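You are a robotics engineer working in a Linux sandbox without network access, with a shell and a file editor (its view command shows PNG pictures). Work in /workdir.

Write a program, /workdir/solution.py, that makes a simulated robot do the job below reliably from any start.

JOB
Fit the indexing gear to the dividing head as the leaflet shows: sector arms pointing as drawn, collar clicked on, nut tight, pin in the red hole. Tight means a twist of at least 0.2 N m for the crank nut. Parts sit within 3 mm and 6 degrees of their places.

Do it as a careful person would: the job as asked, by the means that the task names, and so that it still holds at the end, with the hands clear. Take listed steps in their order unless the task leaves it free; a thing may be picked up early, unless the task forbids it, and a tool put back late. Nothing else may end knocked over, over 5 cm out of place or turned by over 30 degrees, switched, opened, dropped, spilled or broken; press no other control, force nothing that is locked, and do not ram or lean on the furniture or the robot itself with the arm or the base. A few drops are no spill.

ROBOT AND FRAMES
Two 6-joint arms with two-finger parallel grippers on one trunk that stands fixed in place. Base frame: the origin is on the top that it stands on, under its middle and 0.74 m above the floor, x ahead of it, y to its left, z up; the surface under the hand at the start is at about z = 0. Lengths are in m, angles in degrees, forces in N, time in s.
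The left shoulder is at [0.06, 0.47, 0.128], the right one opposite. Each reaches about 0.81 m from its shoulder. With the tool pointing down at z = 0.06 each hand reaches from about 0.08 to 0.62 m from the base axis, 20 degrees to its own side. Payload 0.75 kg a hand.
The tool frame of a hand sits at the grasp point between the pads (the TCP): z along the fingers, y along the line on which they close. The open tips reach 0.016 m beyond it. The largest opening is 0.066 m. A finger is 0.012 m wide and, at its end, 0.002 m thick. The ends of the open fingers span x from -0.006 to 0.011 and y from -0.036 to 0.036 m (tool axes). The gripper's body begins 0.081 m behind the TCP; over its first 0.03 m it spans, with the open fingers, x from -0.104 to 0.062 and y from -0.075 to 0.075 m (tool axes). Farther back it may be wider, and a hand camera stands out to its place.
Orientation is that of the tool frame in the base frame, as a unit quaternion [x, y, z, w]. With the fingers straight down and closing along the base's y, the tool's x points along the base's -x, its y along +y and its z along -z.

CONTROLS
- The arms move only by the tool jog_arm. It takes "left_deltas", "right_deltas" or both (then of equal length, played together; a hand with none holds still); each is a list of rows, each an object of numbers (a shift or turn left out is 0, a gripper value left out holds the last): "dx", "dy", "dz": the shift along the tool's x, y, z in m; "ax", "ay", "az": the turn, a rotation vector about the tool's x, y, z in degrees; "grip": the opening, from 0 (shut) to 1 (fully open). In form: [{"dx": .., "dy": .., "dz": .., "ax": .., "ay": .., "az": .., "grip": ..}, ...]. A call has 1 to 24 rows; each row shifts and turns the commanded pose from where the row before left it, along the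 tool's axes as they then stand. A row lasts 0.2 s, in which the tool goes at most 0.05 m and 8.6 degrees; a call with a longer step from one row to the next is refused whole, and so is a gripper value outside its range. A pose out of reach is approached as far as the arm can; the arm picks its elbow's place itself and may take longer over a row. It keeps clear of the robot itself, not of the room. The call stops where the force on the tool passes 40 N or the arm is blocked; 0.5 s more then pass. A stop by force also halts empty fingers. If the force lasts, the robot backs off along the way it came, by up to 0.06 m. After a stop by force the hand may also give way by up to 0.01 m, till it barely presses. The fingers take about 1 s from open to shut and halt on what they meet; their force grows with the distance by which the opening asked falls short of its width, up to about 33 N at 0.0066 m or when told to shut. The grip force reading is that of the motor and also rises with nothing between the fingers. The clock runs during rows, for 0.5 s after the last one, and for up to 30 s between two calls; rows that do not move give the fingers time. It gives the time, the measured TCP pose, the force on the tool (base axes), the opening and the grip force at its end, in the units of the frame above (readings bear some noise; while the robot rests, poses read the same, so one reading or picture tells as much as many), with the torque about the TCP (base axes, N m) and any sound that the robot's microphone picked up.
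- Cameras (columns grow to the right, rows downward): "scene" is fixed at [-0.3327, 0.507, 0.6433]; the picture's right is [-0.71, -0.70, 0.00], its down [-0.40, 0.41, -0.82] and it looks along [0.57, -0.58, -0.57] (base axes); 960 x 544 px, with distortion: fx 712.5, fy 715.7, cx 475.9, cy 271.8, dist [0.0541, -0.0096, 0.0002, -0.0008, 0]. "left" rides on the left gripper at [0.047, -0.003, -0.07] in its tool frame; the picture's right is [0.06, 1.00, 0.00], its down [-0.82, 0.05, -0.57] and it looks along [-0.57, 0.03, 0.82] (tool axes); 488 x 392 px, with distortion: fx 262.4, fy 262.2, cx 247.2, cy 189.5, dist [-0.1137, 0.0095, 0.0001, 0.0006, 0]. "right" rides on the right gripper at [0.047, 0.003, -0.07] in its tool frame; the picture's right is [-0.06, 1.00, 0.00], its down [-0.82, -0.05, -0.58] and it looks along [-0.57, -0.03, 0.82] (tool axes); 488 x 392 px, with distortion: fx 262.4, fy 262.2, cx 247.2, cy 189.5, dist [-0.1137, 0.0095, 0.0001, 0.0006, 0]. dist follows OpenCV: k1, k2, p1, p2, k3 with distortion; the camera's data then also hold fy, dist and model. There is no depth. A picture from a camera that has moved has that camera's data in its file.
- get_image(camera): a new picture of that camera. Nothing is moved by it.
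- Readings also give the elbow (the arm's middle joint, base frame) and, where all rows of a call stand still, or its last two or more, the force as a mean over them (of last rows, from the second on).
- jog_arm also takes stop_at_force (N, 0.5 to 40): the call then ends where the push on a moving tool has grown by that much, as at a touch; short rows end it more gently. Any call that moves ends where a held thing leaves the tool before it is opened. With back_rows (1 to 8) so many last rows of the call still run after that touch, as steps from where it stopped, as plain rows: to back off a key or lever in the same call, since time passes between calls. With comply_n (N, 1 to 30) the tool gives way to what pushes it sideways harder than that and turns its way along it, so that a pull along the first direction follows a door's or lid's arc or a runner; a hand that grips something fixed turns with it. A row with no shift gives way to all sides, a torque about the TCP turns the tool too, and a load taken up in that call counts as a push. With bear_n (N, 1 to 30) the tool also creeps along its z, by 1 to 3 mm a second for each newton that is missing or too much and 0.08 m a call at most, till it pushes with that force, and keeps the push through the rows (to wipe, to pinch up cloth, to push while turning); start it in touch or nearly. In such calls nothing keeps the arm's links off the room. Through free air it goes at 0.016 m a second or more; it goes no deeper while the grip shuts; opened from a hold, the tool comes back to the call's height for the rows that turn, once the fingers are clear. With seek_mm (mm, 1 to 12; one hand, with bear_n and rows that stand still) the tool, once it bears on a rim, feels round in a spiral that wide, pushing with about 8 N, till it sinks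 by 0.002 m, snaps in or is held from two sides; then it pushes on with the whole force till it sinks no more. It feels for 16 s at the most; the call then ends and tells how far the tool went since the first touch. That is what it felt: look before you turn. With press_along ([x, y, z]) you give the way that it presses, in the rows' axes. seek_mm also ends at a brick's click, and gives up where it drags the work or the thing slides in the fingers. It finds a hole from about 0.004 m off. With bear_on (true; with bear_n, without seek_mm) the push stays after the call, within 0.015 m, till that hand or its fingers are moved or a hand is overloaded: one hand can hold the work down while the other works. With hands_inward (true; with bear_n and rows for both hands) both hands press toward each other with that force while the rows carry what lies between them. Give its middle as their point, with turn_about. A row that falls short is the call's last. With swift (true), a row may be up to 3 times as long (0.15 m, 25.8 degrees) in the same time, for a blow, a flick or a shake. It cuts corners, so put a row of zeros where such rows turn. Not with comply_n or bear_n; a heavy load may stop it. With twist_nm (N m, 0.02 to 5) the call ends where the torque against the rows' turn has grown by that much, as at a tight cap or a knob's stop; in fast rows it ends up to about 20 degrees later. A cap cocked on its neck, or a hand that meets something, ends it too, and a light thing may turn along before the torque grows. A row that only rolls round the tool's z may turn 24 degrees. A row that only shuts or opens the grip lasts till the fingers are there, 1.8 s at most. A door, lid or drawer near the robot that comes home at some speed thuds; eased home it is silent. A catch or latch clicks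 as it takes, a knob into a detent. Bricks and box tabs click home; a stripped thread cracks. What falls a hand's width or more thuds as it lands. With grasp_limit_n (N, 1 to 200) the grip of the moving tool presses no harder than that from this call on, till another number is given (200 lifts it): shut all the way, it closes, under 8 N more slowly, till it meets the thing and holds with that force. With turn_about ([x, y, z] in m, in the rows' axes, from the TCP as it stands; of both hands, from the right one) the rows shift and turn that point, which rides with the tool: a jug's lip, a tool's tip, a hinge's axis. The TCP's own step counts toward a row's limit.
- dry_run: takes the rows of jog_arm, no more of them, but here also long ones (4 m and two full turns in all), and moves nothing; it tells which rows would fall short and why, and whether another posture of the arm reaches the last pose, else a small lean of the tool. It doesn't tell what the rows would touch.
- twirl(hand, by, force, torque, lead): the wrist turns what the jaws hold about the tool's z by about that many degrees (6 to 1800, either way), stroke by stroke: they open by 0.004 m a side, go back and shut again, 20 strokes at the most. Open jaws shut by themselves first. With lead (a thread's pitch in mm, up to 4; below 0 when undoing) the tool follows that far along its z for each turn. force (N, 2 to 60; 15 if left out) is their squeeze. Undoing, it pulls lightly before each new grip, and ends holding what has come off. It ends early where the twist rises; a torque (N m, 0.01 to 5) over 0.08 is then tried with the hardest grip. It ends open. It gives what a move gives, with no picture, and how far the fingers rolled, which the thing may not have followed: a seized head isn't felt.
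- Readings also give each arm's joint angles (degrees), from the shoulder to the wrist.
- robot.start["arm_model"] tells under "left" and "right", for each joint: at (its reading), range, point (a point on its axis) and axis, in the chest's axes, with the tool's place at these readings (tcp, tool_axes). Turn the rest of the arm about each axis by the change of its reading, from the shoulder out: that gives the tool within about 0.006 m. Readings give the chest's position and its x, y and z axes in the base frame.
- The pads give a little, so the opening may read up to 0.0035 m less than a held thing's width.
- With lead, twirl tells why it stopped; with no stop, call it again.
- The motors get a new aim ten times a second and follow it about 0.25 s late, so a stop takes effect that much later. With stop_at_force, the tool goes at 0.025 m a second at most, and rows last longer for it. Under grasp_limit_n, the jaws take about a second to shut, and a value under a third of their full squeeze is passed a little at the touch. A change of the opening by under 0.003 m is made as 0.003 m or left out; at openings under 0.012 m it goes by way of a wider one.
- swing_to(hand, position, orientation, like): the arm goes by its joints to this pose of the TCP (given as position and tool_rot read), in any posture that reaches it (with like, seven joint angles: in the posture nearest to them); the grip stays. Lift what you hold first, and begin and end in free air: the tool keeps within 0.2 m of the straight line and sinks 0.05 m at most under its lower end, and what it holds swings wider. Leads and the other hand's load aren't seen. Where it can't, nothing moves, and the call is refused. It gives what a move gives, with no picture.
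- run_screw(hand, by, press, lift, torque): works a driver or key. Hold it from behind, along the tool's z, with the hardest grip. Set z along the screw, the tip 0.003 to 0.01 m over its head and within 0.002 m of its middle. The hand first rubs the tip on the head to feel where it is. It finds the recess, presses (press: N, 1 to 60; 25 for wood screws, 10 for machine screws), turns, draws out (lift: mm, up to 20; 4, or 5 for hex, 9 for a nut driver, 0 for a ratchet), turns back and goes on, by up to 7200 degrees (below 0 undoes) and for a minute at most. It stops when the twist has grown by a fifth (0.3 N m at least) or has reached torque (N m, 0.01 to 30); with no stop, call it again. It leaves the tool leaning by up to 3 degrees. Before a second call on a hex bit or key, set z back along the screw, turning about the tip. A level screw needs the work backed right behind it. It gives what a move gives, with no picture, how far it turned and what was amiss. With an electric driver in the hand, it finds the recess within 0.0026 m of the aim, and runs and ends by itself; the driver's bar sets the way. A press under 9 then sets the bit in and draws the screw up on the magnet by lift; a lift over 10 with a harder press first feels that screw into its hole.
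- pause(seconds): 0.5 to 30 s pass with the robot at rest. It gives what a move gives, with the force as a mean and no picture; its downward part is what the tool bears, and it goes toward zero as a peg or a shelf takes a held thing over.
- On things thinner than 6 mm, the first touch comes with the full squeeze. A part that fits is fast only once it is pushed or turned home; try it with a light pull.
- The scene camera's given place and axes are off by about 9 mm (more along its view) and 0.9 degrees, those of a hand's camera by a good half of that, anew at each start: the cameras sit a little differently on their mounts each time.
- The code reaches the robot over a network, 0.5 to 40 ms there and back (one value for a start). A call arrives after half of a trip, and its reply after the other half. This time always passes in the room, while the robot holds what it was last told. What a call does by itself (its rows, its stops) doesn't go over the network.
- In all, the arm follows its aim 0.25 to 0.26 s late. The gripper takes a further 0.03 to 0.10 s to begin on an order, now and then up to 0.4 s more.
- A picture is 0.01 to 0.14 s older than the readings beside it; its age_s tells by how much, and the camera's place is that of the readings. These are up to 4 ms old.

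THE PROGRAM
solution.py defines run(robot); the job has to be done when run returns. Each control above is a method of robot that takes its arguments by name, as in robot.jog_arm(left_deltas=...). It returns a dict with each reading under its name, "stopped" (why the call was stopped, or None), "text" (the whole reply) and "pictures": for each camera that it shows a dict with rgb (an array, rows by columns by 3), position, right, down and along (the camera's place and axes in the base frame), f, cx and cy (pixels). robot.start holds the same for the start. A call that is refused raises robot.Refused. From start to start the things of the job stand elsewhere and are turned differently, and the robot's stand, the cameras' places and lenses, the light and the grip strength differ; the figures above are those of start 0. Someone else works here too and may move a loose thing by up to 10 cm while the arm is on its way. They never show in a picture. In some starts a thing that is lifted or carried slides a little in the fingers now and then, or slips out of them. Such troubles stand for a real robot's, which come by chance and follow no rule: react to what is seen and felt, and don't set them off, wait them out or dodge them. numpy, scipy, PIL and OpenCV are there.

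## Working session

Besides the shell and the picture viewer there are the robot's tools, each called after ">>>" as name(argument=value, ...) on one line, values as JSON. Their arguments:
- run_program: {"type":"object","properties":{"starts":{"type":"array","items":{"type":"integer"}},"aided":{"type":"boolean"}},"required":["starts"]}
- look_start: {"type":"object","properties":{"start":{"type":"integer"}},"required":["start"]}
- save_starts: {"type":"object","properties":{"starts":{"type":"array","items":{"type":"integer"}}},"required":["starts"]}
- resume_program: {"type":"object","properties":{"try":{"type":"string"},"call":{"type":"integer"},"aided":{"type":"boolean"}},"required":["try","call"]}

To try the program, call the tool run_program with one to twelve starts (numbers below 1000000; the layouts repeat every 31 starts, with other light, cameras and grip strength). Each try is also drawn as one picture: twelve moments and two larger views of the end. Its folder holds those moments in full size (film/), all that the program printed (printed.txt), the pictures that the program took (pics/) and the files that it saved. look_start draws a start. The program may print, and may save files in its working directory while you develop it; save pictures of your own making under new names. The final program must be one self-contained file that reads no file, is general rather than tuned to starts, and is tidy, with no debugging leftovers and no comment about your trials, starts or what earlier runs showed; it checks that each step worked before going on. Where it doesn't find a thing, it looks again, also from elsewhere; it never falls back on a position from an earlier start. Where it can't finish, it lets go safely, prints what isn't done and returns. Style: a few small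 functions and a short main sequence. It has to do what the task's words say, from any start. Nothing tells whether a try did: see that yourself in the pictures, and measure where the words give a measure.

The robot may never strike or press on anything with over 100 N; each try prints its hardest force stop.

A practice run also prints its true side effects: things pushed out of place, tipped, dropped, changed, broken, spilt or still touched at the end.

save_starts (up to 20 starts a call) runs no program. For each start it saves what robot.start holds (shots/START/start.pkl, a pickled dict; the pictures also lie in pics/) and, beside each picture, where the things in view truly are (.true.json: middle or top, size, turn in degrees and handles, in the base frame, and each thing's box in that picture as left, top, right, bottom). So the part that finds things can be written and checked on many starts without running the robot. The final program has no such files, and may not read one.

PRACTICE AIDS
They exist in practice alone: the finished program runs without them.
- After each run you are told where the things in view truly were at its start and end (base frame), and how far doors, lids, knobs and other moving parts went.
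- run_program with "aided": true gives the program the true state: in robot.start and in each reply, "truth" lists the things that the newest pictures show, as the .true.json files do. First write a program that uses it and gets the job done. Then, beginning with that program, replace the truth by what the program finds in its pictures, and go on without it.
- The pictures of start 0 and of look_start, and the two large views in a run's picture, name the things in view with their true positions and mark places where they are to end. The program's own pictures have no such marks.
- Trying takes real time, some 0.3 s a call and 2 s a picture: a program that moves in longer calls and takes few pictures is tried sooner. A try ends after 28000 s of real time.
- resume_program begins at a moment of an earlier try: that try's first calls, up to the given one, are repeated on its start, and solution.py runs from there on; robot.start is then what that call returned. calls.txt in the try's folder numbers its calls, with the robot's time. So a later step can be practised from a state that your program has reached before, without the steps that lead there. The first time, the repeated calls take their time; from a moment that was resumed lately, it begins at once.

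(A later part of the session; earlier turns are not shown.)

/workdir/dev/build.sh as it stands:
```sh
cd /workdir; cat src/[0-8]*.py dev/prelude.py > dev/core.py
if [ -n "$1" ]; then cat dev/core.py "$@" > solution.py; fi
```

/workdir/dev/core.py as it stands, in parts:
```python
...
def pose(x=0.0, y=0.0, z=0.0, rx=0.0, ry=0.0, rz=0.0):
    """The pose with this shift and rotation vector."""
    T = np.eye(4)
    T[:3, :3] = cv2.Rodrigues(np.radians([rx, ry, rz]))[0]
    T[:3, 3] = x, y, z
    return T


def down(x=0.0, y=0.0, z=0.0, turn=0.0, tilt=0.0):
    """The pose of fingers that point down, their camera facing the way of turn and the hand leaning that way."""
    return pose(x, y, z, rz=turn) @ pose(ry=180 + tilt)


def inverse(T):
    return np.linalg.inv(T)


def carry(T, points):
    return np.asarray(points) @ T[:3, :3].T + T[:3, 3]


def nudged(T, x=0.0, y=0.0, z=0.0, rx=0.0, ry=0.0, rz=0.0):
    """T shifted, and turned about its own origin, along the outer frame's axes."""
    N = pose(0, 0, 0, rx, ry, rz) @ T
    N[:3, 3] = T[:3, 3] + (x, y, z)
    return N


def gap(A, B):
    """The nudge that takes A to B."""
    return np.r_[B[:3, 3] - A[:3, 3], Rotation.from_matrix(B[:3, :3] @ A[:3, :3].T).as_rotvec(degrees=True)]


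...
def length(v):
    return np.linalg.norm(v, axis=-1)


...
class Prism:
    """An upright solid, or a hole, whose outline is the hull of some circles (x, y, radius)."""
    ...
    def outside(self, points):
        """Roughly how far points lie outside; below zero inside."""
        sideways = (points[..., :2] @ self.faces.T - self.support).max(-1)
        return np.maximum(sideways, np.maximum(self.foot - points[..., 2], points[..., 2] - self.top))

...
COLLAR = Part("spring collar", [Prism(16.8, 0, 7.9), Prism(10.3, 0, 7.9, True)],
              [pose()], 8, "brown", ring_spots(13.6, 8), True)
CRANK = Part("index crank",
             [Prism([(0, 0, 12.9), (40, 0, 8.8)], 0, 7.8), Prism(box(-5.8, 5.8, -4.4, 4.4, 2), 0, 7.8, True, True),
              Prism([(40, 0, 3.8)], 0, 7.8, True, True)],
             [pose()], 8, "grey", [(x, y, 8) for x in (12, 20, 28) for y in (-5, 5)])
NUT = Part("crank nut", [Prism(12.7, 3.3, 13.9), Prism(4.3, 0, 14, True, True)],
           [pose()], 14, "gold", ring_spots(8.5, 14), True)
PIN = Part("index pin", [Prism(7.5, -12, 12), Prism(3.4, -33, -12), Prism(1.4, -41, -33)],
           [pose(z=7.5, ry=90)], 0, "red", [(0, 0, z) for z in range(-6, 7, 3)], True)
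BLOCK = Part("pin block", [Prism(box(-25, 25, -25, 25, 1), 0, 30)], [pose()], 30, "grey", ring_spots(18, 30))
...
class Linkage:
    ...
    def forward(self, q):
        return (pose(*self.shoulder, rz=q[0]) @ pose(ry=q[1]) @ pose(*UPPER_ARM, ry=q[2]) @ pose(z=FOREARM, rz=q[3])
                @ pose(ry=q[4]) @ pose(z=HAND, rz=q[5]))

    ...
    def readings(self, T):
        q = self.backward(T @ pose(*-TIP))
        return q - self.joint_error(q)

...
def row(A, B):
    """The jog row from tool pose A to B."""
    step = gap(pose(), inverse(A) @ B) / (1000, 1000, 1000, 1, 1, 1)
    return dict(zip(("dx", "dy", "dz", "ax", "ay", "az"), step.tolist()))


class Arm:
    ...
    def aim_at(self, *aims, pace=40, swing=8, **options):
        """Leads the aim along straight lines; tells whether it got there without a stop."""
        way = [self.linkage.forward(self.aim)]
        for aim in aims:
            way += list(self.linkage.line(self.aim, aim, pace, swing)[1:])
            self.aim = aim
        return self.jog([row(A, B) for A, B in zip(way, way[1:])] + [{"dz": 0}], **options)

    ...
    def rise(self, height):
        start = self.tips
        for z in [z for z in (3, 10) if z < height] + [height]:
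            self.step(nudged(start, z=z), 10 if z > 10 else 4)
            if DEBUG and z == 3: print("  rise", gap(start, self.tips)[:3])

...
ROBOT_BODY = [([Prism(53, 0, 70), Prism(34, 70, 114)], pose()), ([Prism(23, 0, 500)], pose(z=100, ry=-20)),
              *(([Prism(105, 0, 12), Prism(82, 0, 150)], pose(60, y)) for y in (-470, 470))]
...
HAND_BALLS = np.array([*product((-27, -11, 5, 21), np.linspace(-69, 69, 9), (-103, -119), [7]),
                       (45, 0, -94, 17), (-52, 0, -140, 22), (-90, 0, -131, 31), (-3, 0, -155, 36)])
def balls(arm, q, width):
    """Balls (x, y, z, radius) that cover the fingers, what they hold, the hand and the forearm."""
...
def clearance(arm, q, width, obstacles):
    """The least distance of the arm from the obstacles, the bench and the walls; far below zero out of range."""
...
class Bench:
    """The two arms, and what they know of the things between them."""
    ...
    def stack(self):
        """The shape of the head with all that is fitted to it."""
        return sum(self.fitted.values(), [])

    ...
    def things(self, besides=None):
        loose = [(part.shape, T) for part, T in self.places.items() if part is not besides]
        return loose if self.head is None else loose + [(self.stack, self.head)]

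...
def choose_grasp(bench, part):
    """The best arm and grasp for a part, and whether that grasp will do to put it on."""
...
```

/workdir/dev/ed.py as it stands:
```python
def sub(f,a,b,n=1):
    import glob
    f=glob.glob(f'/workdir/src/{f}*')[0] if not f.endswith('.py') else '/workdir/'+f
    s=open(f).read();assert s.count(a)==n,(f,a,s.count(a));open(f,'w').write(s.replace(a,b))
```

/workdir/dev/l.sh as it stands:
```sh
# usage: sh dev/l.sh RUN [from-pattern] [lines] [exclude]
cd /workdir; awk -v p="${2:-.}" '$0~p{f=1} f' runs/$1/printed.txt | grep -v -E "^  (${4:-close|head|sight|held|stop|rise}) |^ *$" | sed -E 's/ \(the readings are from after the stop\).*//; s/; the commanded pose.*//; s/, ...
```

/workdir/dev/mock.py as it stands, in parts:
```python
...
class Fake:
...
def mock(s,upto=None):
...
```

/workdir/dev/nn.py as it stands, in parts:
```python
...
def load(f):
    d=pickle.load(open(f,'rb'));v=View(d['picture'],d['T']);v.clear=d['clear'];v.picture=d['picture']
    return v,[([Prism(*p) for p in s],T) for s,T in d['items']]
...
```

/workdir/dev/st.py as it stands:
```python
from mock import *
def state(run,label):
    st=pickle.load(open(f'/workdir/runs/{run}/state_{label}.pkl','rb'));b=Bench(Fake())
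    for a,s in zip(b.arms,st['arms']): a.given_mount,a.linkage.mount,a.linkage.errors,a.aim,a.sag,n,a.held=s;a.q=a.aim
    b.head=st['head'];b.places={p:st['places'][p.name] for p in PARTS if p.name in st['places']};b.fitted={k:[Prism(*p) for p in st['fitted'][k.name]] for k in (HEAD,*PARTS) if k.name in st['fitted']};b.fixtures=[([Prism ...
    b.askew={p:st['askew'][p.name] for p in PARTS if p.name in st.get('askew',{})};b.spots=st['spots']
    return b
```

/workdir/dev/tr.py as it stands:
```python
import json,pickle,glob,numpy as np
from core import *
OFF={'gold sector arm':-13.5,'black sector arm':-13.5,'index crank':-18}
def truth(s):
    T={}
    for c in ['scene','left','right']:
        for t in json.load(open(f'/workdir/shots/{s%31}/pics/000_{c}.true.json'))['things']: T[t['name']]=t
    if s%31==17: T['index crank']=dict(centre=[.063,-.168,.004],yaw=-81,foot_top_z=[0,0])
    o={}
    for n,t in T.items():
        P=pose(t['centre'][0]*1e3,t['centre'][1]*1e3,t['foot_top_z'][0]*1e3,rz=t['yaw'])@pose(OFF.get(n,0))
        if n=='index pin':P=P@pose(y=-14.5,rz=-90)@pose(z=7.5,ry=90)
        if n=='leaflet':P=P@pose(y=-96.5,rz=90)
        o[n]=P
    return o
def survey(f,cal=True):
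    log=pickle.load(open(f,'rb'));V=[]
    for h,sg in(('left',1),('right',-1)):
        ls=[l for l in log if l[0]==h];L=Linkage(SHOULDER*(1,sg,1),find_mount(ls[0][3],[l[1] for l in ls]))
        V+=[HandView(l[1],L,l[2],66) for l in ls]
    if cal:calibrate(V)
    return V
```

>>> run_program(starts=[0,7,12,14,24,25,27,28,30], aided=true)

```text
start 0: the program ran to its end; ended at 1242 s after 658 calls; force stops 0; side effects: none; picture: runs/043_start0/film.png
truly, at the start (base frame, m): index plate middle [0.275, 0.201, 0.027], turned -17.0 degrees; gold sector arm middle [0.323, -0.137, 0.022], turned -106.0 degrees; black sector arm middle [0.301, -0.214, 0.022], turned -106.0 degrees; index crank middle [0.345, 0.005, 0.004], turned 87.0 degrees; index pin middle [0.107, -0.005, 0.008], turned -148.0 degrees; spring collar middle [0.175, 0.25, 0.004], turned 20.0 degrees; crank nut middle [0.08, 0.123, 0.007], turned -113.0 degrees; arm rest middle [0.313, -0.172, 0.008], turned -106.0 degrees; disc rest middle [0.275, 0.201, 0.012], turned -52.0 degrees; leaflet middle [0.522, 0.043, 0.133], turned -88.0 degrees; pin block middle [0.11, -0.3, 0.015], turned -90.0 degrees
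truly, at the end (base frame, m): index plate middle [0.19, 0.01, 0.059], turned -90.0 degrees; gold sector arm middle [0.18, 0.0, 0.067], turned -135.0 degrees; black sector arm middle [0.18, 0.019, 0.071], turned 135.0 degrees; index crank middle [0.19, -0.008, 0.082], turned -89.0 degrees; index pin middle [0.191, -0.03, 0.083], turned -71.0 degrees; spring collar middle [0.19, 0.01, 0.074], turned -3.0 degrees; crank nut middle [0.19, 0.01, 0.093], turned -116.0 degrees; disc rest middle [0.275, 0.201, 0.012], turned -52.0 degrees; pin block middle [0.11, -0.3, 0.015], turned -90.0 degrees; arm rest middle [0.315, -0.171, 0.008], turned -106.0 degrees; leaflet middle [0.522, 0.043, 0.133], turned -88.0 degrees
                                                                                                                                                                                                                                                                                                                                                                                                                                                                                                                                                                                                                                                                                                                                                                                                                                                                                                                                                                                                                                                                                                                                                                                                                                                                                                                                                                                                                                                                                                                                                                                                                                                                                                                                           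                                                                                                                                                                                                                                                                                                                                                                                                                                                                                                                                                                                                                                                                                                                                                                                                                                                     
OK

start 7: the program ran to its end; ended at 1150 s after 603 calls; force stops 0; side effects: none; picture: runs/043_start7/film.png
truly, at the start (base frame, m): index plate middle [0.212, 0.227, 0.027], turned -87.0 degrees; gold sector arm middle [0.18, -0.12, 0.022], turned -76.0 degrees; black sector arm middle [0.2, -0.197, 0.022], turned -76.0 degrees; index crank middle [0.265, 0.093, 0.004], turned 123.0 degrees; index pin middle [0.044, -0.238, 0.008], turned -167.0 degrees; spring collar middle [0.301, 0.258, 0.004], turned 173.0 degrees; crank nut middle [0.037, 0.226, 0.007], turned 108.0 degrees; leaflet middle [0.472, 0.023, 0.133], turned -81.0 degrees; disc rest middle [0.212, 0.227, 0.012], turned -122.0 degrees; arm rest middle [0.189, -0.155, 0.008], turned -76.0 degrees; pin block middle [0.11, -0.3, 0.015], turned -90.0 degrees
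truly, at the end (base frame, m): index plate middle [0.19, 0.01, 0.059], turned -91.0 degrees; gold sector arm middle [0.18, 0.001, 0.067], turned -136.0 degrees; black sector arm middle [0.181, 0.02, 0.071], turned 134.0 degrees; index crank middle [0.19, -0.008, 0.082], turned -91.0 degrees; index pin middle [0.189, -0.03, 0.083], turned 118.0 degrees; spring collar middle [0.19, 0.01, 0.074], turned 130.0 degrees; crank nut middle [0.19, 0.01, 0.093], turned 120.0 degrees; disc rest middle [0.212, 0.227, 0.012], turned -122.0 degrees; pin block middle [0.11, -0.3, 0.015], turned -90.0 degrees; arm rest middle [0.19, -0.153, 0.008], turned -75.0 degrees; leaflet middle [0.472, 0.023, 0.133], turned -81.0 degrees
                                                                                                                                                                                                                                                                                                                                                                                                                                                                                                                                                                                                                                                                                                                                                                                                                                                                                                                                                                                                                                                                                                                                                                                                                                                                                                                                                                                                                                                                                                                                                                                                                                                                                                                                          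                                                                                                                                                                                                                                                                                                                                                                                                                                                                                                                                                                                                                                                                                                                                                                                                                                                      
OK

start 12: the program ran to its end; ended at 1317 s after 674 calls; force stops 0; side effects: none; picture: runs/043_start12/film.png
truly, at the start (base frame, m): index plate middle [0.29, 0.143, 0.027], turned -57.0 degrees; gold sector arm middle [0.322, -0.224, 0.022], turned -94.0 degrees; black sector arm middle [0.316, -0.304, 0.022], turned -94.0 degrees; index crank middle [0.104, -0.194, 0.004], turned 132.0 degrees; index pin middle [0.208, -0.331, 0.008], turned 16.0 degrees; spring collar middle [0.006, 0.121, 0.004], turned 134.0 degrees; crank nut middle [0.161, 0.342, 0.007], turned -172.0 degrees; leaflet middle [0.501, 0.011, 0.133], turned -87.0 degrees; disc rest middle [0.29, 0.143, 0.012], turned -92.0 degrees; arm rest middle [0.319, -0.261, 0.008], turned -94.0 degrees; pin block middle [0.11, -0.3, 0.015], turned -90.0 degrees
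truly, at the end (base frame, m): index plate middle [0.19, 0.01, 0.059], turned -91.0 degrees; gold sector arm middle [0.181, 0.0, 0.067], turned -134.0 degrees; black sector arm middle [0.18, 0.019, 0.071], turned 136.0 degrees; index crank middle [0.19, -0.008, 0.082], turned -91.0 degrees; index pin middle [0.189, -0.03, 0.083], turned 104.0 degrees; spring collar middle [0.19, 0.01, 0.074], turned 180.0 degrees; crank nut middle [0.19, 0.01, 0.093], turned 155.0 degrees; arm rest middle [0.319, -0.263, 0.008], turned -94.0 degrees; pin block middle [0.11, -0.3, 0.015], turned -90.0 degrees; disc rest middle [0.29, 0.142, 0.012], turned -91.0 degrees
                                                                                                                                                                                                                                                                                                                                                                                                                                                                                                                                                                                                                                                                                                                                                                                                                                                                                                                                                                                                                                                                                                                                                                                                                                                                                                                                                                                                                                                                                                                                                                                                                                                                                                                                                                                                        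                                                                                                                                                                                                                                                                                                                                                                                                                                                                                                                                                                                                                                                                                                                                                                                        
OK

start 14: the program ran to its end; ended at 1162 s after 610 calls; force stops 0; side effects: none; picture: runs/043_start14/film.png
truly, at the start (base frame, m): index plate middle [0.315, 0.153, 0.027], turned -81.0 degrees; gold sector arm middle [0.266, -0.223, 0.022], turned -70.0 degrees; black sector arm middle [0.293, -0.298, 0.022], turned -70.0 degrees; index crank middle [0.017, -0.306, 0.004], turned -97.0 degrees; index pin middle [0.035, -0.096, 0.008], turned -4.0 degrees; spring collar middle [0.304, 0.02, 0.004], turned 16.0 degrees; crank nut middle [0.183, 0.119, 0.007], turned 95.0 degrees; leaflet middle [0.515, 0.118, 0.133], turned -90.0 degrees; disc rest middle [0.315, 0.153, 0.012], turned -116.0 degrees; arm rest middle [0.278, -0.257, 0.008], turned -70.0 degrees; pin block middle [0.11, -0.3, 0.015], turned -90.0 degrees
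truly, at the end (base frame, m): index plate middle [0.19, 0.01, 0.059], turned -90.0 degrees; gold sector arm middle [0.18, 0.001, 0.067], turned -135.0 degrees; black sector arm middle [0.18, 0.019, 0.071], turned 135.0 degrees; index crank middle [0.19, -0.008, 0.082], turned -91.0 degrees; index pin middle [0.189, -0.03, 0.083], turned -103.0 degrees; spring collar middle [0.19, 0.01, 0.074], turned -43.0 degrees; crank nut middle [0.19, 0.01, 0.093], turned 96.0 degrees; arm rest middle [0.275, -0.255, 0.008], turned -71.0 degrees; pin block middle [0.11, -0.3, 0.015], turned -90.0 degrees; disc rest middle [0.315, 0.153, 0.012], turned -116.0 degrees; leaflet middle [0.515, 0.118, 0.133], turned -90.0 degrees
                                                                                                                                                                                                                                                                                                                                                                                                                                                                                                                                                                                                                                                                                                                                                                                                                                                                                                                                                                                                                                                                                                                                                                                                                                                                                                                                                                                                                                                                                                                                                                                                                                                                                                                                         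                                                                                                                                                                                                                                                                                                                                                                                                                                                                                                                                                                                                                                                                                                                                                                                                                                                       
OK

start 24: the program ran to its end; ended at 1326 s after 709 calls; force stops 0; side effects: none; picture: runs/043_start24/film.png
truly, at the start (base frame, m): index plate middle [0.275, 0.133, 0.027], turned -77.0 degrees; gold sector arm middle [0.348, -0.211, 0.022], turned -85.0 degrees; black sector arm middle [0.354, -0.29, 0.022], turned -85.0 degrees; index crank middle [0.102, -0.094, 0.004], turned 172.0 degrees; index pin middle [0.22, -0.213, 0.008], turned -144.0 degrees; spring collar middle [0.352, -0.006, 0.004], turned 1.0 degrees; crank nut middle [0.145, 0.133, 0.007], turned -169.0 degrees; arm rest middle [0.351, -0.247, 0.008], turned -85.0 degrees; disc rest middle [0.275, 0.133, 0.012], turned -112.0 degrees; leaflet middle [0.511, -0.04, 0.133], turned -93.0 degrees; pin block middle [0.11, -0.3, 0.015], turned -90.0 degrees
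truly, at the end (base frame, m): index plate middle [0.19, 0.01, 0.059], turned -90.0 degrees; gold sector arm middle [0.18, 0.001, 0.067], turned -136.0 degrees; black sector arm middle [0.18, 0.02, 0.071], turned 134.0 degrees; index crank middle [0.191, -0.008, 0.082], turned -88.0 degrees; index pin middle [0.191, -0.03, 0.083], turned -105.0 degrees; spring collar middle [0.19, 0.01, 0.074], turned 32.0 degrees; crank nut middle [0.19, 0.01, 0.093], turned -170.0 degrees; arm rest middle [0.35, -0.248, 0.008], turned -86.0 degrees; pin block middle [0.11, -0.3, 0.015], turned -90.0 degrees; disc rest middle [0.275, 0.133, 0.012], turned -112.0 degrees; leaflet middle [0.511, -0.04, 0.133], turned -93.0 degrees
                                                                                                                                                                                                                                                                                                                                                                                                                                                                                                                                                                                                                                                                                                                                                                                                                                                                                                                                                                                                                                                                                                                                                                                                                                                                                                                                                                                                                                                                                                                                                                                                                                                                                                                                         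                                                                                                                                                                                                                                                                                                                                                                                                                                                                                                                                                                                                                                                                                                                                                                                                                                                       
OK

start 25: the program ran to its end; ended at 1204 s after 629 calls; force stops 0; side effects: none; picture: runs/043_start25/film.png
truly, at the start (base frame, m): index plate middle [0.211, 0.154, 0.027], turned -27.0 degrees; gold sector arm middle [0.315, -0.199, 0.022], turned -92.0 degrees; black sector arm middle [0.313, -0.279, 0.022], turned -92.0 degrees; index crank middle [0.128, -0.143, 0.004], turned 58.0 degrees; index pin middle [0.04, -0.233, 0.008], turned -65.0 degrees; spring collar middle [0.052, 0.176, 0.004], turned -57.0 degrees; crank nut middle [0.338, -0.057, 0.007], turned -104.0 degrees; disc rest middle [0.211, 0.154, 0.012], turned -62.0 degrees; leaflet middle [0.512, -0.067, 0.133], turned -94.0 degrees; arm rest middle [0.314, -0.235, 0.008], turned -92.0 degrees; pin block middle [0.11, -0.3, 0.015], turned -90.0 degrees
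truly, at the end (base frame, m): index plate middle [0.19, 0.01, 0.059], turned -91.0 degrees; gold sector arm middle [0.18, 0.0, 0.067], turned -135.0 degrees; black sector arm middle [0.18, 0.02, 0.071], turned 135.0 degrees; index crank middle [0.19, -0.008, 0.082], turned -92.0 degrees; index pin middle [0.189, -0.03, 0.083], turned 165.0 degrees; spring collar middle [0.19, 0.01, 0.074], turned -48.0 degrees; crank nut middle [0.19, 0.01, 0.093], turned -92.0 degrees; arm rest middle [0.314, -0.238, 0.008], turned -91.0 degrees; pin block middle [0.11, -0.3, 0.015], turned -90.0 degrees; disc rest middle [0.211, 0.154, 0.012], turned -62.0 degrees; leaflet middle [0.512, -0.067, 0.133], turned -94.0 degrees
                                                                                                                                                                                                                                                                                                                                                                                                                                                                                                                                                                                                                                                                                                                                                                                                                                                                                                                                                                                                                                                                                                                                                                                                                                                                                                                                                                                                                                                                                                                                                                                                                                                                                                                                            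                                                                                                                                                                                                                                                                                                                                                                                                                                                                                                                                                                                                                                                                                                                                                                                                                                                    
OK

start 27: the program ran to its end; ended at 1177 s after 611 calls; force stops 0; side effects: none; picture: runs/043_start27/film.png
truly, at the start (base frame, m): index plate middle [0.154, 0.275, 0.027], turned -17.0 degrees; gold sector arm middle [0.317, -0.111, 0.022], turned -75.0 degrees; black sector arm middle [0.338, -0.188, 0.022], turned -75.0 degrees; index crank middle [0.317, 0.014, 0.004], turned 91.0 degrees; index pin middle [0.226, -0.153, 0.008], turned 154.0 degrees; spring collar middle [0.008, 0.129, 0.004], turned 120.0 degrees; crank nut middle [0.185, 0.183, 0.007], turned 162.0 degrees; leaflet middle [0.484, 0.116, 0.133], turned -88.0 degrees; arm rest middle [0.327, -0.146, 0.008], turned -75.0 degrees; disc rest middle [0.154, 0.275, 0.012], turned -52.0 degrees; pin block middle [0.11, -0.3, 0.015], turned -90.0 degrees
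truly, at the end (base frame, m): index plate middle [0.19, 0.01, 0.059], turned -91.0 degrees; gold sector arm middle [0.181, 0.0, 0.067], turned -135.0 degrees; black sector arm middle [0.181, 0.02, 0.071], turned 135.0 degrees; index crank middle [0.19, -0.008, 0.082], turned -91.0 degrees; index pin middle [0.189, -0.03, 0.083], turned -165.0 degrees; spring collar middle [0.19, 0.01, 0.074], turned 166.0 degrees; crank nut middle [0.19, 0.01, 0.093], turned 155.0 degrees; disc rest middle [0.154, 0.275, 0.012], turned -52.0 degrees; pin block middle [0.11, -0.3, 0.015], turned -90.0 degrees; arm rest middle [0.326, -0.145, 0.008], turned -76.0 degrees; leaflet middle [0.484, 0.116, 0.133], turned -88.0 degrees
                                                                                                                                                                                                                                                                                                                                                                                                                                                                                                                                                                                                                                                                                                                                                                                                                                                                                                                                                                                                                                                                                                                                                                                                                                                                                                                                                                                                                                                                                                                                                                                                                                                                                                                                          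                                                                                                                                                                                                                                                                                                                                                                                                                                                                                                                                                                                                                                                                                                                                                                                                                                                      
OK

start 28: the program ran to its end; ended at 1264 s after 660 calls; force stops 0; side effects: none; picture: runs/043_start28/film.png
truly, at the start (base frame, m): index plate middle [0.165, 0.21, 0.027], turned -41.0 degrees; gold sector arm middle [0.183, -0.121, 0.022], turned -86.0 degrees; black sector arm middle [0.188, -0.201, 0.022], turned -86.0 degrees; index crank middle [0.048, -0.165, 0.004], turned 21.0 degrees; index pin middle [0.042, -0.099, 0.008], turned 129.0 degrees; spring collar middle [0.289, 0.295, 0.004], turned 78.0 degrees; crank nut middle [0.053, 0.307, 0.007], turned -36.0 degrees; disc rest middle [0.165, 0.21, 0.012], turned -76.0 degrees; leaflet middle [0.419, 0.023, 0.133], turned -91.0 degrees; pin block middle [0.06, -0.3, 0.015], turned -90.0 degrees
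truly, at the end (base frame, m): index plate middle [0.14, 0.01, 0.059], turned -90.0 degrees; gold sector arm middle [0.13, 0.0, 0.067], turned -135.0 degrees; black sector arm middle [0.13, 0.02, 0.071], turned 135.0 degrees; index crank middle [0.14, -0.008, 0.082], turned -91.0 degrees; index pin middle [0.139, -0.03, 0.083], turned -151.0 degrees; spring collar middle [0.14, 0.01, 0.074], turned 15.0 degrees; crank nut middle [0.14, 0.01, 0.093], turned -42.0 degrees; disc rest middle [0.166, 0.21, 0.012], turned -76.0 degrees; pin block middle [0.06, -0.3, 0.015], turned -90.0 degrees; arm rest middle [0.187, -0.155, 0.008], turned -86.0 degrees; leaflet middle [0.424, 0.025, 0.133], turned -92.0 degrees
                                                                                                                                                                                                                                                                                                                                                                                                                                                                                                                                                                                                                                                                                                                                                                                                                                                                                                                                                                                                                                                                                                                                                                                                                                                                                                                                                                                                                                                                                                                                                                                                                                                                                                                                              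                                                                                                                                                                                                                                                                                                                                                                                                                                                                                                                                                                                                                                                                                                                                                                                                                                                  
OK

start 30: the program ran to its end; ended at 700 s after 397 calls; force stops 0; side effects: none; picture: runs/043_start30/film.png
truly, at the start (base frame, m): index plate middle [0.236, 0.212, 0.027], turned -41.0 degrees; gold sector arm middle [0.324, -0.227, 0.022], turned -72.0 degrees; black sector arm middle [0.348, -0.303, 0.022], turned -72.0 degrees; index crank middle [0.22, -0.326, 0.004], turned 88.0 degrees; index pin middle [0.317, -0.023, 0.008], turned 81.0 degrees; spring collar middle [0.004, 0.083, 0.004], turned -63.0 degrees; crank nut middle [0.167, 0.347, 0.007], turned 54.0 degrees; leaflet middle [0.506, 0.004, 0.133], turned -87.0 degrees; disc rest middle [0.236, 0.212, 0.012], turned -76.0 degrees; arm rest middle [0.335, -0.262, 0.008], turned -72.0 degrees; pin block middle [0.11, -0.3, 0.015], turned -90.0 degrees
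truly, at the end (base frame, m): index plate middle [0.19, 0.01, 0.059], turned -89.0 degrees; gold sector arm middle [0.181, 0.001, 0.067], turned -135.0 degrees; black sector arm middle [0.18, 0.019, 0.071], turned 135.0 degrees; index crank middle [0.175, -0.38, 0.004], turned 92.0 degrees; index pin middle [0.317, -0.023, 0.008], turned 81.0 degrees; spring collar middle [0.19, 0.01, 0.074], turned -152.0 degrees; crank nut middle [0.167, 0.347, 0.007], turned 54.0 degrees; pin block middle [0.11, -0.3, 0.015], turned -90.0 degrees; arm rest middle [0.336, -0.26, 0.008], turned -72.0 degrees; disc rest middle [0.236, 0.212, 0.012], turned -76.0 degrees
                                                                                                                                                                                                                                                                                                                                                                                                                                                                                                                                                                                                                                                                                                                                                                                                                                                                                                                                                                                                                                                                                                                                                                                                                                                                                                                                                                                                                                                                                                                                                                                                                                                                                                                                                                                                     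                                                                                                                                                                                                                                                                                                                                                                                                                                                                                                                                                                                                                                                                                                                                               
Trouble('the index crank could not be put on')
```

```bash
cd /workdir && cp -r src src_043; W=200 sh dev/l.sh 043_start30 "MARK 4" 24; for s in 0 7 12 14 24 25 27 28; do echo == $s; W=160 sh dev/l.sh 043_start$s "MARK s" 400 | grep -E "^the |slid|reach|False|pop|thud|crack" ; done; grep -n "robot's body" runs/0{38,39,40,41,43}*/printed.txt | cut -c1-190 | head -20
```

```text
MARK 4 354
take index crank right True [ 36.9 -11.8 148.1 1.5 44.4 128.8] 0 33.5
the index crank is not where it was
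 found index crank [51,52] ([177,-399,-2],90,12) [([0.175,-0.38,0.004],92,0,[0,0.008])]
 found index crank [53,54] ([177,-399,-0],92,0) [([0.175,-0.38,0.004],92,0,[0,0.008])]
take index crank right False [ 54.3 -9.8 150.2 -12.8 57.3 -28.5] 20 14.4
 [391 jog_arm] right hand out of reach,approached as far as the arm can: row 5 (row 5: the arm would meet the robot's body; short by 0.002 m and 7.0 degrees)
the right arm was stopped on its way
take index crank right False [ 53.2 -11.3 151. -13.1 57.8 150.4] 20 12.6
 [394 jog_arm] right hand out of reach,approached as far as the arm can: row 7 (row 7: the arm would meet the robot's body; short by 0.01 m and 0.0 degrees)
the right arm was stopped on its way
take index crank right False [ 61.2 4.5 144.4 -18.9 69. -17.4] 40 7.7
 [396 jog_arm] right hand out of reach,approached as far as the arm can: row 2 (row 2: the arm would meet the robot's body; short by 0.001 m and 5.0 degrees)
the right arm was stopped on its way
take index crank right False [ 61. 13.9 136. -16.4 79.5 155.7] 51 11.1
 [397 jog_arm] right hand out of reach,approached as far as the arm can: row 10 (row 10: the arm would meet the robot's body; short by 0.001 m and 3.0 degrees)
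the right arm was stopped on its way
no hand has room to take the index crank
no hand has room to take the index crank
no hand has room to take the index crank
no hand has room to take the index crank
no hand has room to take the index crank
Traceback (most recent call last):
 File "solution.py",line 1445,in run
== 0
the black slipped out of the fingers
take black right False [ 40.9 14. 112.8 10.4 53.3 6.1] 9 7.6
take index pin left False [-87.6 33.9 81.3 6.1 70.5 -46.1] 9 6.7
== 7
take index crank left False [-56. 26.1 94.4 -13.3 59.5 7.8] 9 13.6
take index pin right False [ 93.2 -4.9 139.7 4.6 43.5 7. ] 0 33.6
== 12
the index plate slipped out of the fingers
take index plate left False [-64.3 16.4 106.9 12.4 57.6 2. ] 9 7.9
 slid 39 [-0.9 -1.1 -2.9 -1.3 1.1 -0.2] 0.52 0.93
 [585 jog_arm] right hand out of reach,approached as far as the arm can: row 2 (row 2: the arm would meet the robot's body; short by 0.004 m and 0.0 degrees)
the right arm was stopped on its way
take index pin right False [ 39.5 -13.6 149.3 2. 43. -46. ] 0 32.1
== 14
take index pin right False [ 90.2 13.3 116.8 9.3 46.2 10.2] 9 18.4
== 24
the black slipped out of the fingers
take black right False [ 35.4 10.5 117.4 -4. 51.3 -57.5] 0 7.7
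 slid 28 [-0. -0.4 0.8 -5.2 0.2 -1.5] 0.47 0.7
== 25
 slid 49 [ 0.8 1.2 -2.1 1.6 -1.1 -0.1] 0.65 0.96
the index pin is not where it was
 [535 jog_arm] right hand out of reach,approached as far as the arm can: row 2 (row 2: the arm would meet the robot's body; short by 0.007 m and 0.0 degrees)
the right arm was stopped on its way
take index pin right False [108.2 -16.5 151.9 -2.9 47.4 -82.7] 0 17.6
== 27
take index pin right False [ 63.1 16.1 112. -1.1 52.2 -4.3] 0 37.6
== 28
the spring collar is not where it was
take index pin right False [ 89.7 12.2 117.9 5.2 39.4 61.6] 9 11.6
runs/038_start12/printed.txt:148:   [536 jog_arm] right hand out of reach, approached as far as the arm can: row 2 (row 2: the arm would meet the robot's body; short by 0.006 m and 0.0 degre
runs/038_start12/printed.txt:155:   [549 jog_arm] right hand out of reach, approached as far as the arm can: row 2 (row 2: the arm would meet the robot's body; short by 0.006 m and 0.0 degre
runs/038_start12/printed.txt:162:   [562 jog_arm] right hand out of reach, approached as far as the arm can: row 2 (row 2: the arm would meet the robot's body; short by 0.005 m and 0.0 degre
runs/038_start12/printed.txt:169:   [575 jog_arm] right hand out of reach, approached as far as the arm can: row 2 (row 2: the arm would meet the robot's body; short by 0.005 m and 0.0 degre
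runs/038_start12/printed.txt:176:   [588 jog_arm] right hand out of reach, approached as far as the arm can: row 2 (row 2: the arm would meet the robot's body; short by 0.005 m and 0.0 degre
runs/041_start12/printed.txt:146:   [517 jog_arm] right hand out of reach, approached as far as the arm can: row 2 (row 2: the arm would meet the robot's body; short by 0.005 m and 0.0 degre
runs/043_start12/printed.txt:159:   [585 jog_arm] right hand out of reach, approached as far as the arm can: row 2 (row 2: the arm would meet the robot's body; short by 0.004 m and 0.0 degre
runs/043_start25/printed.txt:144:   [535 jog_arm] right hand out of reach, approached as far as the arm can: row 2 (row 2: the arm would meet the robot's body; short by 0.007 m and 0.0 degre
runs/043_start30/printed.txt:107:   [391 jog_arm] right hand out of reach, approached as far as the arm can: row 5 (row 5: the arm would meet the robot's body; short by 0.002 m and 7.0 degre
runs/043_start30/printed.txt:111:   [394 jog_arm] right hand out of reach, approached as far as the arm can: row 7 (row 7: the arm would meet the robot's body; short by 0.01 m and 0.0 degree
runs/043_start30/printed.txt:115:   [396 jog_arm] right hand out of reach, approached as far as the arm can: row 2 (row 2: the arm would meet the robot's body; short by 0.001 m and 5.0 degre
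runs/043_start30/printed.txt:119:   [397 jog_arm] right hand out of reach, approached as far as the arm can: row 10 (row 10: the arm would meet the robot's body; short by 0.001 m and 3.0 deg
```

```bash
cd /workdir && cat dev/post.py | head -30; cat dev/mock.py; cat > /tmp/m.py <<'E'
def run(robot):
    b=Bench(robot);a=b.arms[1];a.rise(10);r=np.random.default_rng(0);out=[]
    for turn in (-150,-100,-50,0,50,100,150):
        q=a.linkage.readings(down(280,-290,100));q[5]=turn;a.aim_at(q);n=0
        while n<170:
            p=carry(pose(60,-470,rz=r.uniform(0,110)),(r.uniform(105,270),0,r.uniform(0,60)))
            T=pose(*p,rz=r.uniform(0,360))@pose(rx=r.choice([0,10,20,30,40,50]))@down(turn=r.uniform(0,360))
            q=a.linkage.readings(T);c=clearance(a,q,66,ROBOT_BODY)
            if abs(q[5]-turn)>25 or not -5<c<70: continue
            n+=1
            way=[a.linkage.forward(x) for x in np.linspace(a.aim,q,4)]
            t=robot.dry_run(right_deltas=[row(A,B) for A,B in zip(way,way[1:])])['text']
            out.append((q,c,t))
    pickle.dump(out,open('dry.pkl','wb'))
E
sh dev/build.sh /tmp/m.py
```

```text
import pickle,numpy as np
from core import *
from v import show
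ims=[]
for s in (0,2,3,5,9,21):
    st=pickle.load(open(f'shots/{s}/start.pkl','rb'));c=st['pictures']['scene']
    v=View(c,camera_pose(c));im=np.uint8(255*(v.rgb/255)**0.6)
    for z,r in((0,46),(50,46),(80,30),(110,30),(150,20),(200,20),(300,20),(400,20)):
        cv2.polylines(im,[np.int32(v.pixels(np.array(ring_spots(r,z))))],True,(0,255,255),1)
    ims.append(im)
show(ims,cols=2,norm=False)
from tr import *
import core
core.DEBUG=False
class Fake:
    def __init__(s): s.start=pickle.load(open('/workdir/shots/0/start.pkl','rb'))
def mock(s,upto=None):
    b=Bench(Fake());t=truth(s)
    b.head=pose(140,10,rz=-90) if s==28 else pose(160,40,rz=90) if s==21 else pose(190,10,rz=-90)
    b.fixtures+=[(HEAD_BULK,b.head)]
    if 'leaflet' in t and s!=21:b.fixtures+=[(LEAFLET,t['leaflet']@pose(ry=-54))]
    b.places={p:t[p.name] for p in PARTS if p.name in t}
    for p in PARTS:
        if p is upto: break
        P=b.places.pop(p)
        if p in RESTS:b.fixtures.append((RESTS[p],P))
        b.fitted[p]=[q.moved(SEATS[p]) for q in p.shape]
    return b
```

>>> run_program(starts=[0], aided=true)

```text
start 0: the program ran to its end; ended at 45 s after 1200 calls; force stops 0; side effects: none; picture: runs/044_start0/film.png
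truly, at the start (base frame, m): index plate middle [0.275, 0.201, 0.027], turned -17.0 degrees; gold sector arm middle [0.323, -0.137, 0.022], turned -106.0 degrees; black sector arm middle [0.301, -0.214, 0.022], turned -106.0 degrees; index crank middle [0.345, 0.005, 0.004], turned 87.0 degrees; index pin middle [0.107, -0.005, 0.008], turned -148.0 degrees; spring collar middle [0.175, 0.25, 0.004], turned 20.0 degrees; crank nut middle [0.08, 0.123, 0.007], turned -113.0 degrees; arm rest middle [0.313, -0.172, 0.008], turned -106.0 degrees; disc rest middle [0.275, 0.201, 0.012], turned -52.0 degrees; leaflet middle [0.522, 0.043, 0.133], turned -88.0 degrees; pin block middle [0.11, -0.3, 0.015], turned -90.0 degrees
truly, at the end (base frame, m): index plate middle [0.275, 0.201, 0.027], turned -17.0 degrees; gold sector arm middle [0.323, -0.137, 0.022], turned -106.0 degrees; black sector arm middle [0.301, -0.214, 0.022], turned -106.0 degrees; index crank middle [0.345, 0.005, 0.004], turned 87.0 degrees; index pin middle [0.107, -0.005, 0.008], turned -148.0 degrees; spring collar middle [0.175, 0.25, 0.004], turned 20.0 degrees; crank nut middle [0.08, 0.123, 0.007], turned -113.0 degrees; arm rest middle [0.313, -0.172, 0.008], turned -106.0 degrees; pin block middle [0.11, -0.3, 0.015], turned -90.0 degrees; disc rest middle [0.275, 0.201, 0.012], turned -52.0 degrees; leaflet middle [0.522, 0.043, 0.133], turned -88.0 degrees
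  rise [0.5 0.4 1.2]
```

```bash
cd /workdir && cat > /tmp/t.py <<'E'
from mock import *
import re,collections
D=pickle.load(open('runs/044_start0/dry.pkl','rb'))
c=collections.Counter(re.sub(r'-?[\d.]+','N',t)[:230] for q,_,t in D)
for k,n in c.most_common(6):print(n,k)
bad=np.array(["body" in t for q,_,t in D]);C=np.array([c for _,c,_ in D]);Q=np.array([q for q,_,_ in D])
for lo in range(-5,70,10): m=(C>=lo)&(C<lo+10);print(lo,m.sum(),bad[m].sum())
for lo in range(120,170,5): m=(Q[:,2]>=lo)&(Q[:,2]<lo+5);print('q3',lo,m.sum(),bad[m].sum())
E
./py /tmp/t.py
```

```text
1044 every row is in reach
90 right hand would fall short: row N (row N: the arm would meet the robot's body; short by N m and N degrees; no clear posture reaches the last pose from here; it does with the tool turned by [N, N, N] degrees about the base axes)
56 right hand would fall short: row N (row N: the arm would meet the robot's body; short by N m and N degrees; no clear posture reaches the last pose from here)
-5 156 70
5 189 58
15 206 16
25 229 2
35 193 0
45 145 0
55 65 0
65 7 0
q3 120 61 0
q3 125 97 0
q3 130 111 1
q3 135 187 11
q3 140 209 26
q3 145 209 34
q3 150 149 43
q3 155 62 19
q3 160 22 9
q3 165 6 3
```

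```bash
cd /workdir && cat > /tmp/t.py <<'E'
from mock import *
from scipy.optimize import differential_evolution
D=pickle.load(open('runs/044_start0/dry.pkl','rb'))
bad=np.array(["body" in t for q,_,t in D]);Q=np.array([q for q,_,_ in D])
b=Bench(Fake());a=b.arms[1]
ok=np.array([clearance(a,q,66,ROBOT_BODY[:2])>15 for q in Q])|True
B=np.array([balls(a,q,66) for q in Q]);R=length(B[...,:2]-(60,-470));Z=B[...,2];r=B[...,3]
n=len(HAND_BALLS)
def cl(p):
    d=np.minimum(np.maximum(R-p[0],Z-p[1]),np.maximum(R-p[2],Z-p[3]))-r
    ex=np.zeros(B.shape[1]);ex[n-4:n]=p[4:8];ex[n:n+10]=p[8];ex[n+10:]=p[9]
    return d-ex
def cost(p): c=cl(p).min(1);return np.logaddexp(0,np.where(bad,c,-c)/1.5).sum()
for lim in (0.01,25):
    s=differential_evolution(cost,[(60,140),(0,120),(40,130),(100,300)]+[(-lim,lim)]*6,seed=0,maxiter=120,popsize=10,tol=1e-3)
    d=cl(s.x);c=d.min(1);print(np.round(s.x),round(s.fun),np.sort(c[bad])[-8:],np.sort(c[~bad])[:8],np.unique(d.argmin(1)[bad]-n,return_counts=True))
E
./py /tmp/t.py
```

```text
[108.  77.  52. 105.  -0.  -0.  -0.   0.   0.  -0.] 135 [ 4.5  5.2  5.5  6.1  6.5  8.4  9.7 12.2] [-11.6 -11.3  -7.5  -7.2  -5.5  -5.3  -4.8  -4.4] (array([-76, -42, -40, -24, -22,  -6,  -4,  -2,   0,   1,   2,   3,   4,   5,   6,   7,   8,   9]), array([ 1,  1,  2,  2,  1,  2,  6,  8, 14,  3, 11, 19,  9, 20,  6,  6, 18, 17]))
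[110.  76.  97. 100. -10.  12. -10.  -6.  -1.  -4.] 120 [4.2 4.7 5.  5.1 5.6 6.8 7.9 8.3] [-12.1 -11.8  -8.   -5.8  -4.9  -4.2  -4.1  -2.5] (array([-76, -60, -59, -42, -40, -24, -22,  -6,  -5,  -4,  -3,  -2,   0,   1,   2,   3,   4,   5,   6,   7,   8,   9]), array([ 2,  1,  1,  1,  1,  1,  5,  2,  2,  5,  1,  7, 14,  3, 11, 20,  4, 20,  5,  5, 21, 14]))
```

```bash
cd /workdir && cat > /tmp/t2.py <<'E'
exec(open('/tmp/t.py').read().split('def cl(p)')[0])
P=B[...,:2]-(60,-470)
def cl(p,kind):
    if kind=='cone': d=np.maximum((R-p[0]+p[2]*Z)/np.hypot(1,p[2]),Z-p[1])
    if kind=='box':
        e=np.stack([abs(P[...,0])-p[0],abs(P[...,1])-p[0]-40*p[2],Z-p[1]],-1);d=length(np.maximum(e,0))+np.minimum(e.max(-1),0)
    if kind=='cyl':
        e=np.stack([length(P-(0,30*p[2]))-p[0],Z-p[1]],-1);d=length(np.maximum(e,0))+np.minimum(e.max(-1),0)
    ex=np.zeros(B.shape[1]);ex[n-4:n]=p[3];ex[n:n+10]=p[4]
    return d-r-ex
for kind in('cone','box','cyl'):
    def cost(p): c=cl(p,kind).min(1);return np.logaddexp(0,np.where(bad,c,-c)/1.5).sum()
    s=differential_evolution(cost,[(60,160),(0,160),(-1,1),(-20,20),(-20,20)],seed=0,maxiter=50,popsize=8,tol=1e-3)
    d=cl(s.x,kind);c=d.min(1);print(kind,np.round(s.x,1),round(s.fun),np.sort(c[bad])[-8:],np.sort(c[~bad])[:8])
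E
./py /tmp/t2.py
```

```text
cone [103.1  74.8  -0.1  -3.4   1.1] 127 [ 4.6  5.4  5.6  6.2  6.6  7.1  8.2 13.2] [-11.8  -8.8  -8.1  -7.5  -6.3  -5.7  -4.2  -4.1]
box [80.1 64.7 -0.1 17.4 20. ] 362 [ 9.9 10.2 12.7 15.4 16.1 16.2 18.3 21.8] [-15.6 -14.7 -13.2 -11.9 -11.1 -10.9 -10.6 -10.2]
cyl [111.4  81.9  -0.2  -2.4   2.3] 117 [ 5.9  7.1  7.1  7.3  7.9  8.5 10.2 11.6] [-10.7 -10.3  -6.7  -5.1  -4.9  -3.8  -3.1  -2.8]
```

```bash
cd /workdir && cat dev/tr.py; cat > /tmp/e.py <<'E'
from ed import sub
sub('55','[Prism(105, 0, 12), Prism(82, 0, 150)]','[Prism(112, 0, 81), Prism(70, 81, 170)]')
E
./py /tmp/e.py; sh dev/build.sh; cat > dev/moved.py <<'E'
from mock import *
import sys,time
r=np.random.default_rng(int(sys.argv[1]));t0=time.time();n=0;fails=[]
while time.time()-t0<float(sys.argv[2]):
    s=r.integers(31);p=[COLLAR,CRANK,NUT,PIN][r.integers(4)]
    try: b=mock(s,p);T=b.places[p]
    except KeyError: continue
    b.fixtures.append((BLOCK.shape,pose(*((240,350) if s==21 else (60,-300) if s==28 else (110,-300)))))
    T=nudged(T,*carry(pose(rz=r.uniform(0,360)),(r.uniform(40,100),0,0)))
    pts=carry(T,[(x,y,z) for q in p.shape for x,y in q.points for z in (q.foot,q.top)])
    d=min((min(q.outside(carry(inverse(U),pts)).min() for q in sh if not q.hole),k) for k,(sh,U) in enumerate(b.fixtures+b.things(p)))
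    if d[0]<8 or T[0,3]<-30: continue
    b.places[p]=T;n+=1
    try: choose_grasp(b,p)
    except Trouble: fails.append((s,p.name,T));print(s,p.name,np.round(T[:2,3]),round(d[0]),d[1],flush=True)
print(n,len(fails));pickle.dump(fails,open(f'/tmp/fails{sys.argv[1]}.pkl','wb'))
E
(./py dev/moved.py 1 300 > /tmp/o1 &  ./py dev/moved.py 2 300 > /tmp/o2; wait); cat /tmp/o1 /tmp/o2
```

```text
import json,pickle,glob,numpy as np
from core import *
OFF={'gold sector arm':-13.5,'black sector arm':-13.5,'index crank':-18}
def truth(s):
    T={}
    for c in ['scene','left','right']:
        for t in json.load(open(f'/workdir/shots/{s%31}/pics/000_{c}.true.json'))['things']: T[t['name']]=t
    if s%31==17: T['index crank']=dict(centre=[.063,-.168,.004],yaw=-81,foot_top_z=[0,0])
    o={}
    for n,t in T.items():
        P=pose(t['centre'][0]*1e3,t['centre'][1]*1e3,t['foot_top_z'][0]*1e3,rz=t['yaw'])@pose(OFF.get(n,0))
        if n=='index pin':P=P@pose(y=-14.5,rz=-90)@pose(z=7.5,ry=90)
        if n=='leaflet':P=P@pose(y=-96.5,rz=90)
        o[n]=P
    return o
def survey(f,cal=True):
    log=pickle.load(open(f,'rb'));V=[]
    for h,sg in(('left',1),('right',-1)):
        ls=[l for l in log if l[0]==h];L=Linkage(SHOULDER*(1,sg,1),find_mount(ls[0][3],[l[1] for l in ls]))
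        V+=[HandView(l[1],L,l[2],66) for l in ls]
    if cal:calibrate(V)
    return V
26 index crank [ 67. -34.] 9 0
4 index crank [128. -14.] 9 4
1642 2
16 index crank [ 422. -141.] 17 5
1668 1
```

```bash
cd /workdir && ls runs/043_start28/film; W=160 sh dev/l.sh 043_start28 "MARK s" 400 | grep -E "^take|found|lay|MARK|come"; cat > /tmp/t.py <<'E'
from st import *
import glob
b=state('043_start28','surveyed');print([np.round(gap(pose(),T@pose(ry=54)),1) for s,T in b.fixtures[5:6]], b.head[:3,3])
fs=sorted(glob.glob('runs/043_start28/film/*'));ims=[cv2.imread(f) for f in fs];print([i.shape for i in ims][:3])
cv2.imwrite('dev/a.png',np.vstack([np.hstack([cv2.resize(i,(400,227),interpolation=cv2.INTER_AREA) for i in ims[k:k+3]]) for k in (0,3,6,9)]))
E
./py /tmp/t.py
```

```text
00_0s.png
01_38s.png
02_105s.png
03_147s.png
04_217s.png
05_300s.png
06_416s.png
07_582s.png
08_804s.png
09_945s.png
10_1108s.png
11_1264s.png
MARK surveyed 56
take index plate left True [-73.2 2.3 127.3 4.3 51.9 -30.2] 0 54.6
 come down 4.0 0
MARK 1 114
take gold right True [ 73. 15.5 109. -0.4 53. -21. ] 0 23.0
MARK 2 156
take black right True [ 68.1 3.8 126.1 -0.4 47.8 -71.1] 0 11.4
MARK 3 214
take spring collar left True [-38.6 3.9 129.6 4.2 48. -6.6] 0 18.5
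 found spring collar [27,28] ([387,318,1],0,0) [([0.385,0.324,0.004],80,0,[0,0.008])]
 found spring collar [29,30] ([387,317,1],0,0) [([0.385,0.324,0.004],80,0,[0,0.008])]
take spring collar left True [-25.8 14.3 114.3 4.2 52.8 5.3] 0 17.8
 come down 0.8 0
MARK 4 321
take index crank right True [ 97.6 4.7 128.4 -0.4 44.6 -103.9] 0 18.1
MARK 5 366
take crank nut left True [-92.4 -19. 154. 4.2 46.5 -0.6] 0 10.9
MARK 6 556
take index pin right False [ 89.7 12.2 117.9 5.2 39.4 61.6] 9 11.6
 lay down [ 260. -180. 7.5] 90 9 [ 55.9 18.4 108.3 1.7 60. -81.5]
take index pin right True [ 71. 18.4 113.1 -28.8 61.6 130.3] 28 18.3
MARK 7 657
[array([323.,  17.,   0.,  -0.,  -0.,  -2.])] [137.8   8.2  -0.5]
[(400, 640, 3), (400, 640, 3), (400, 640, 3)]
```

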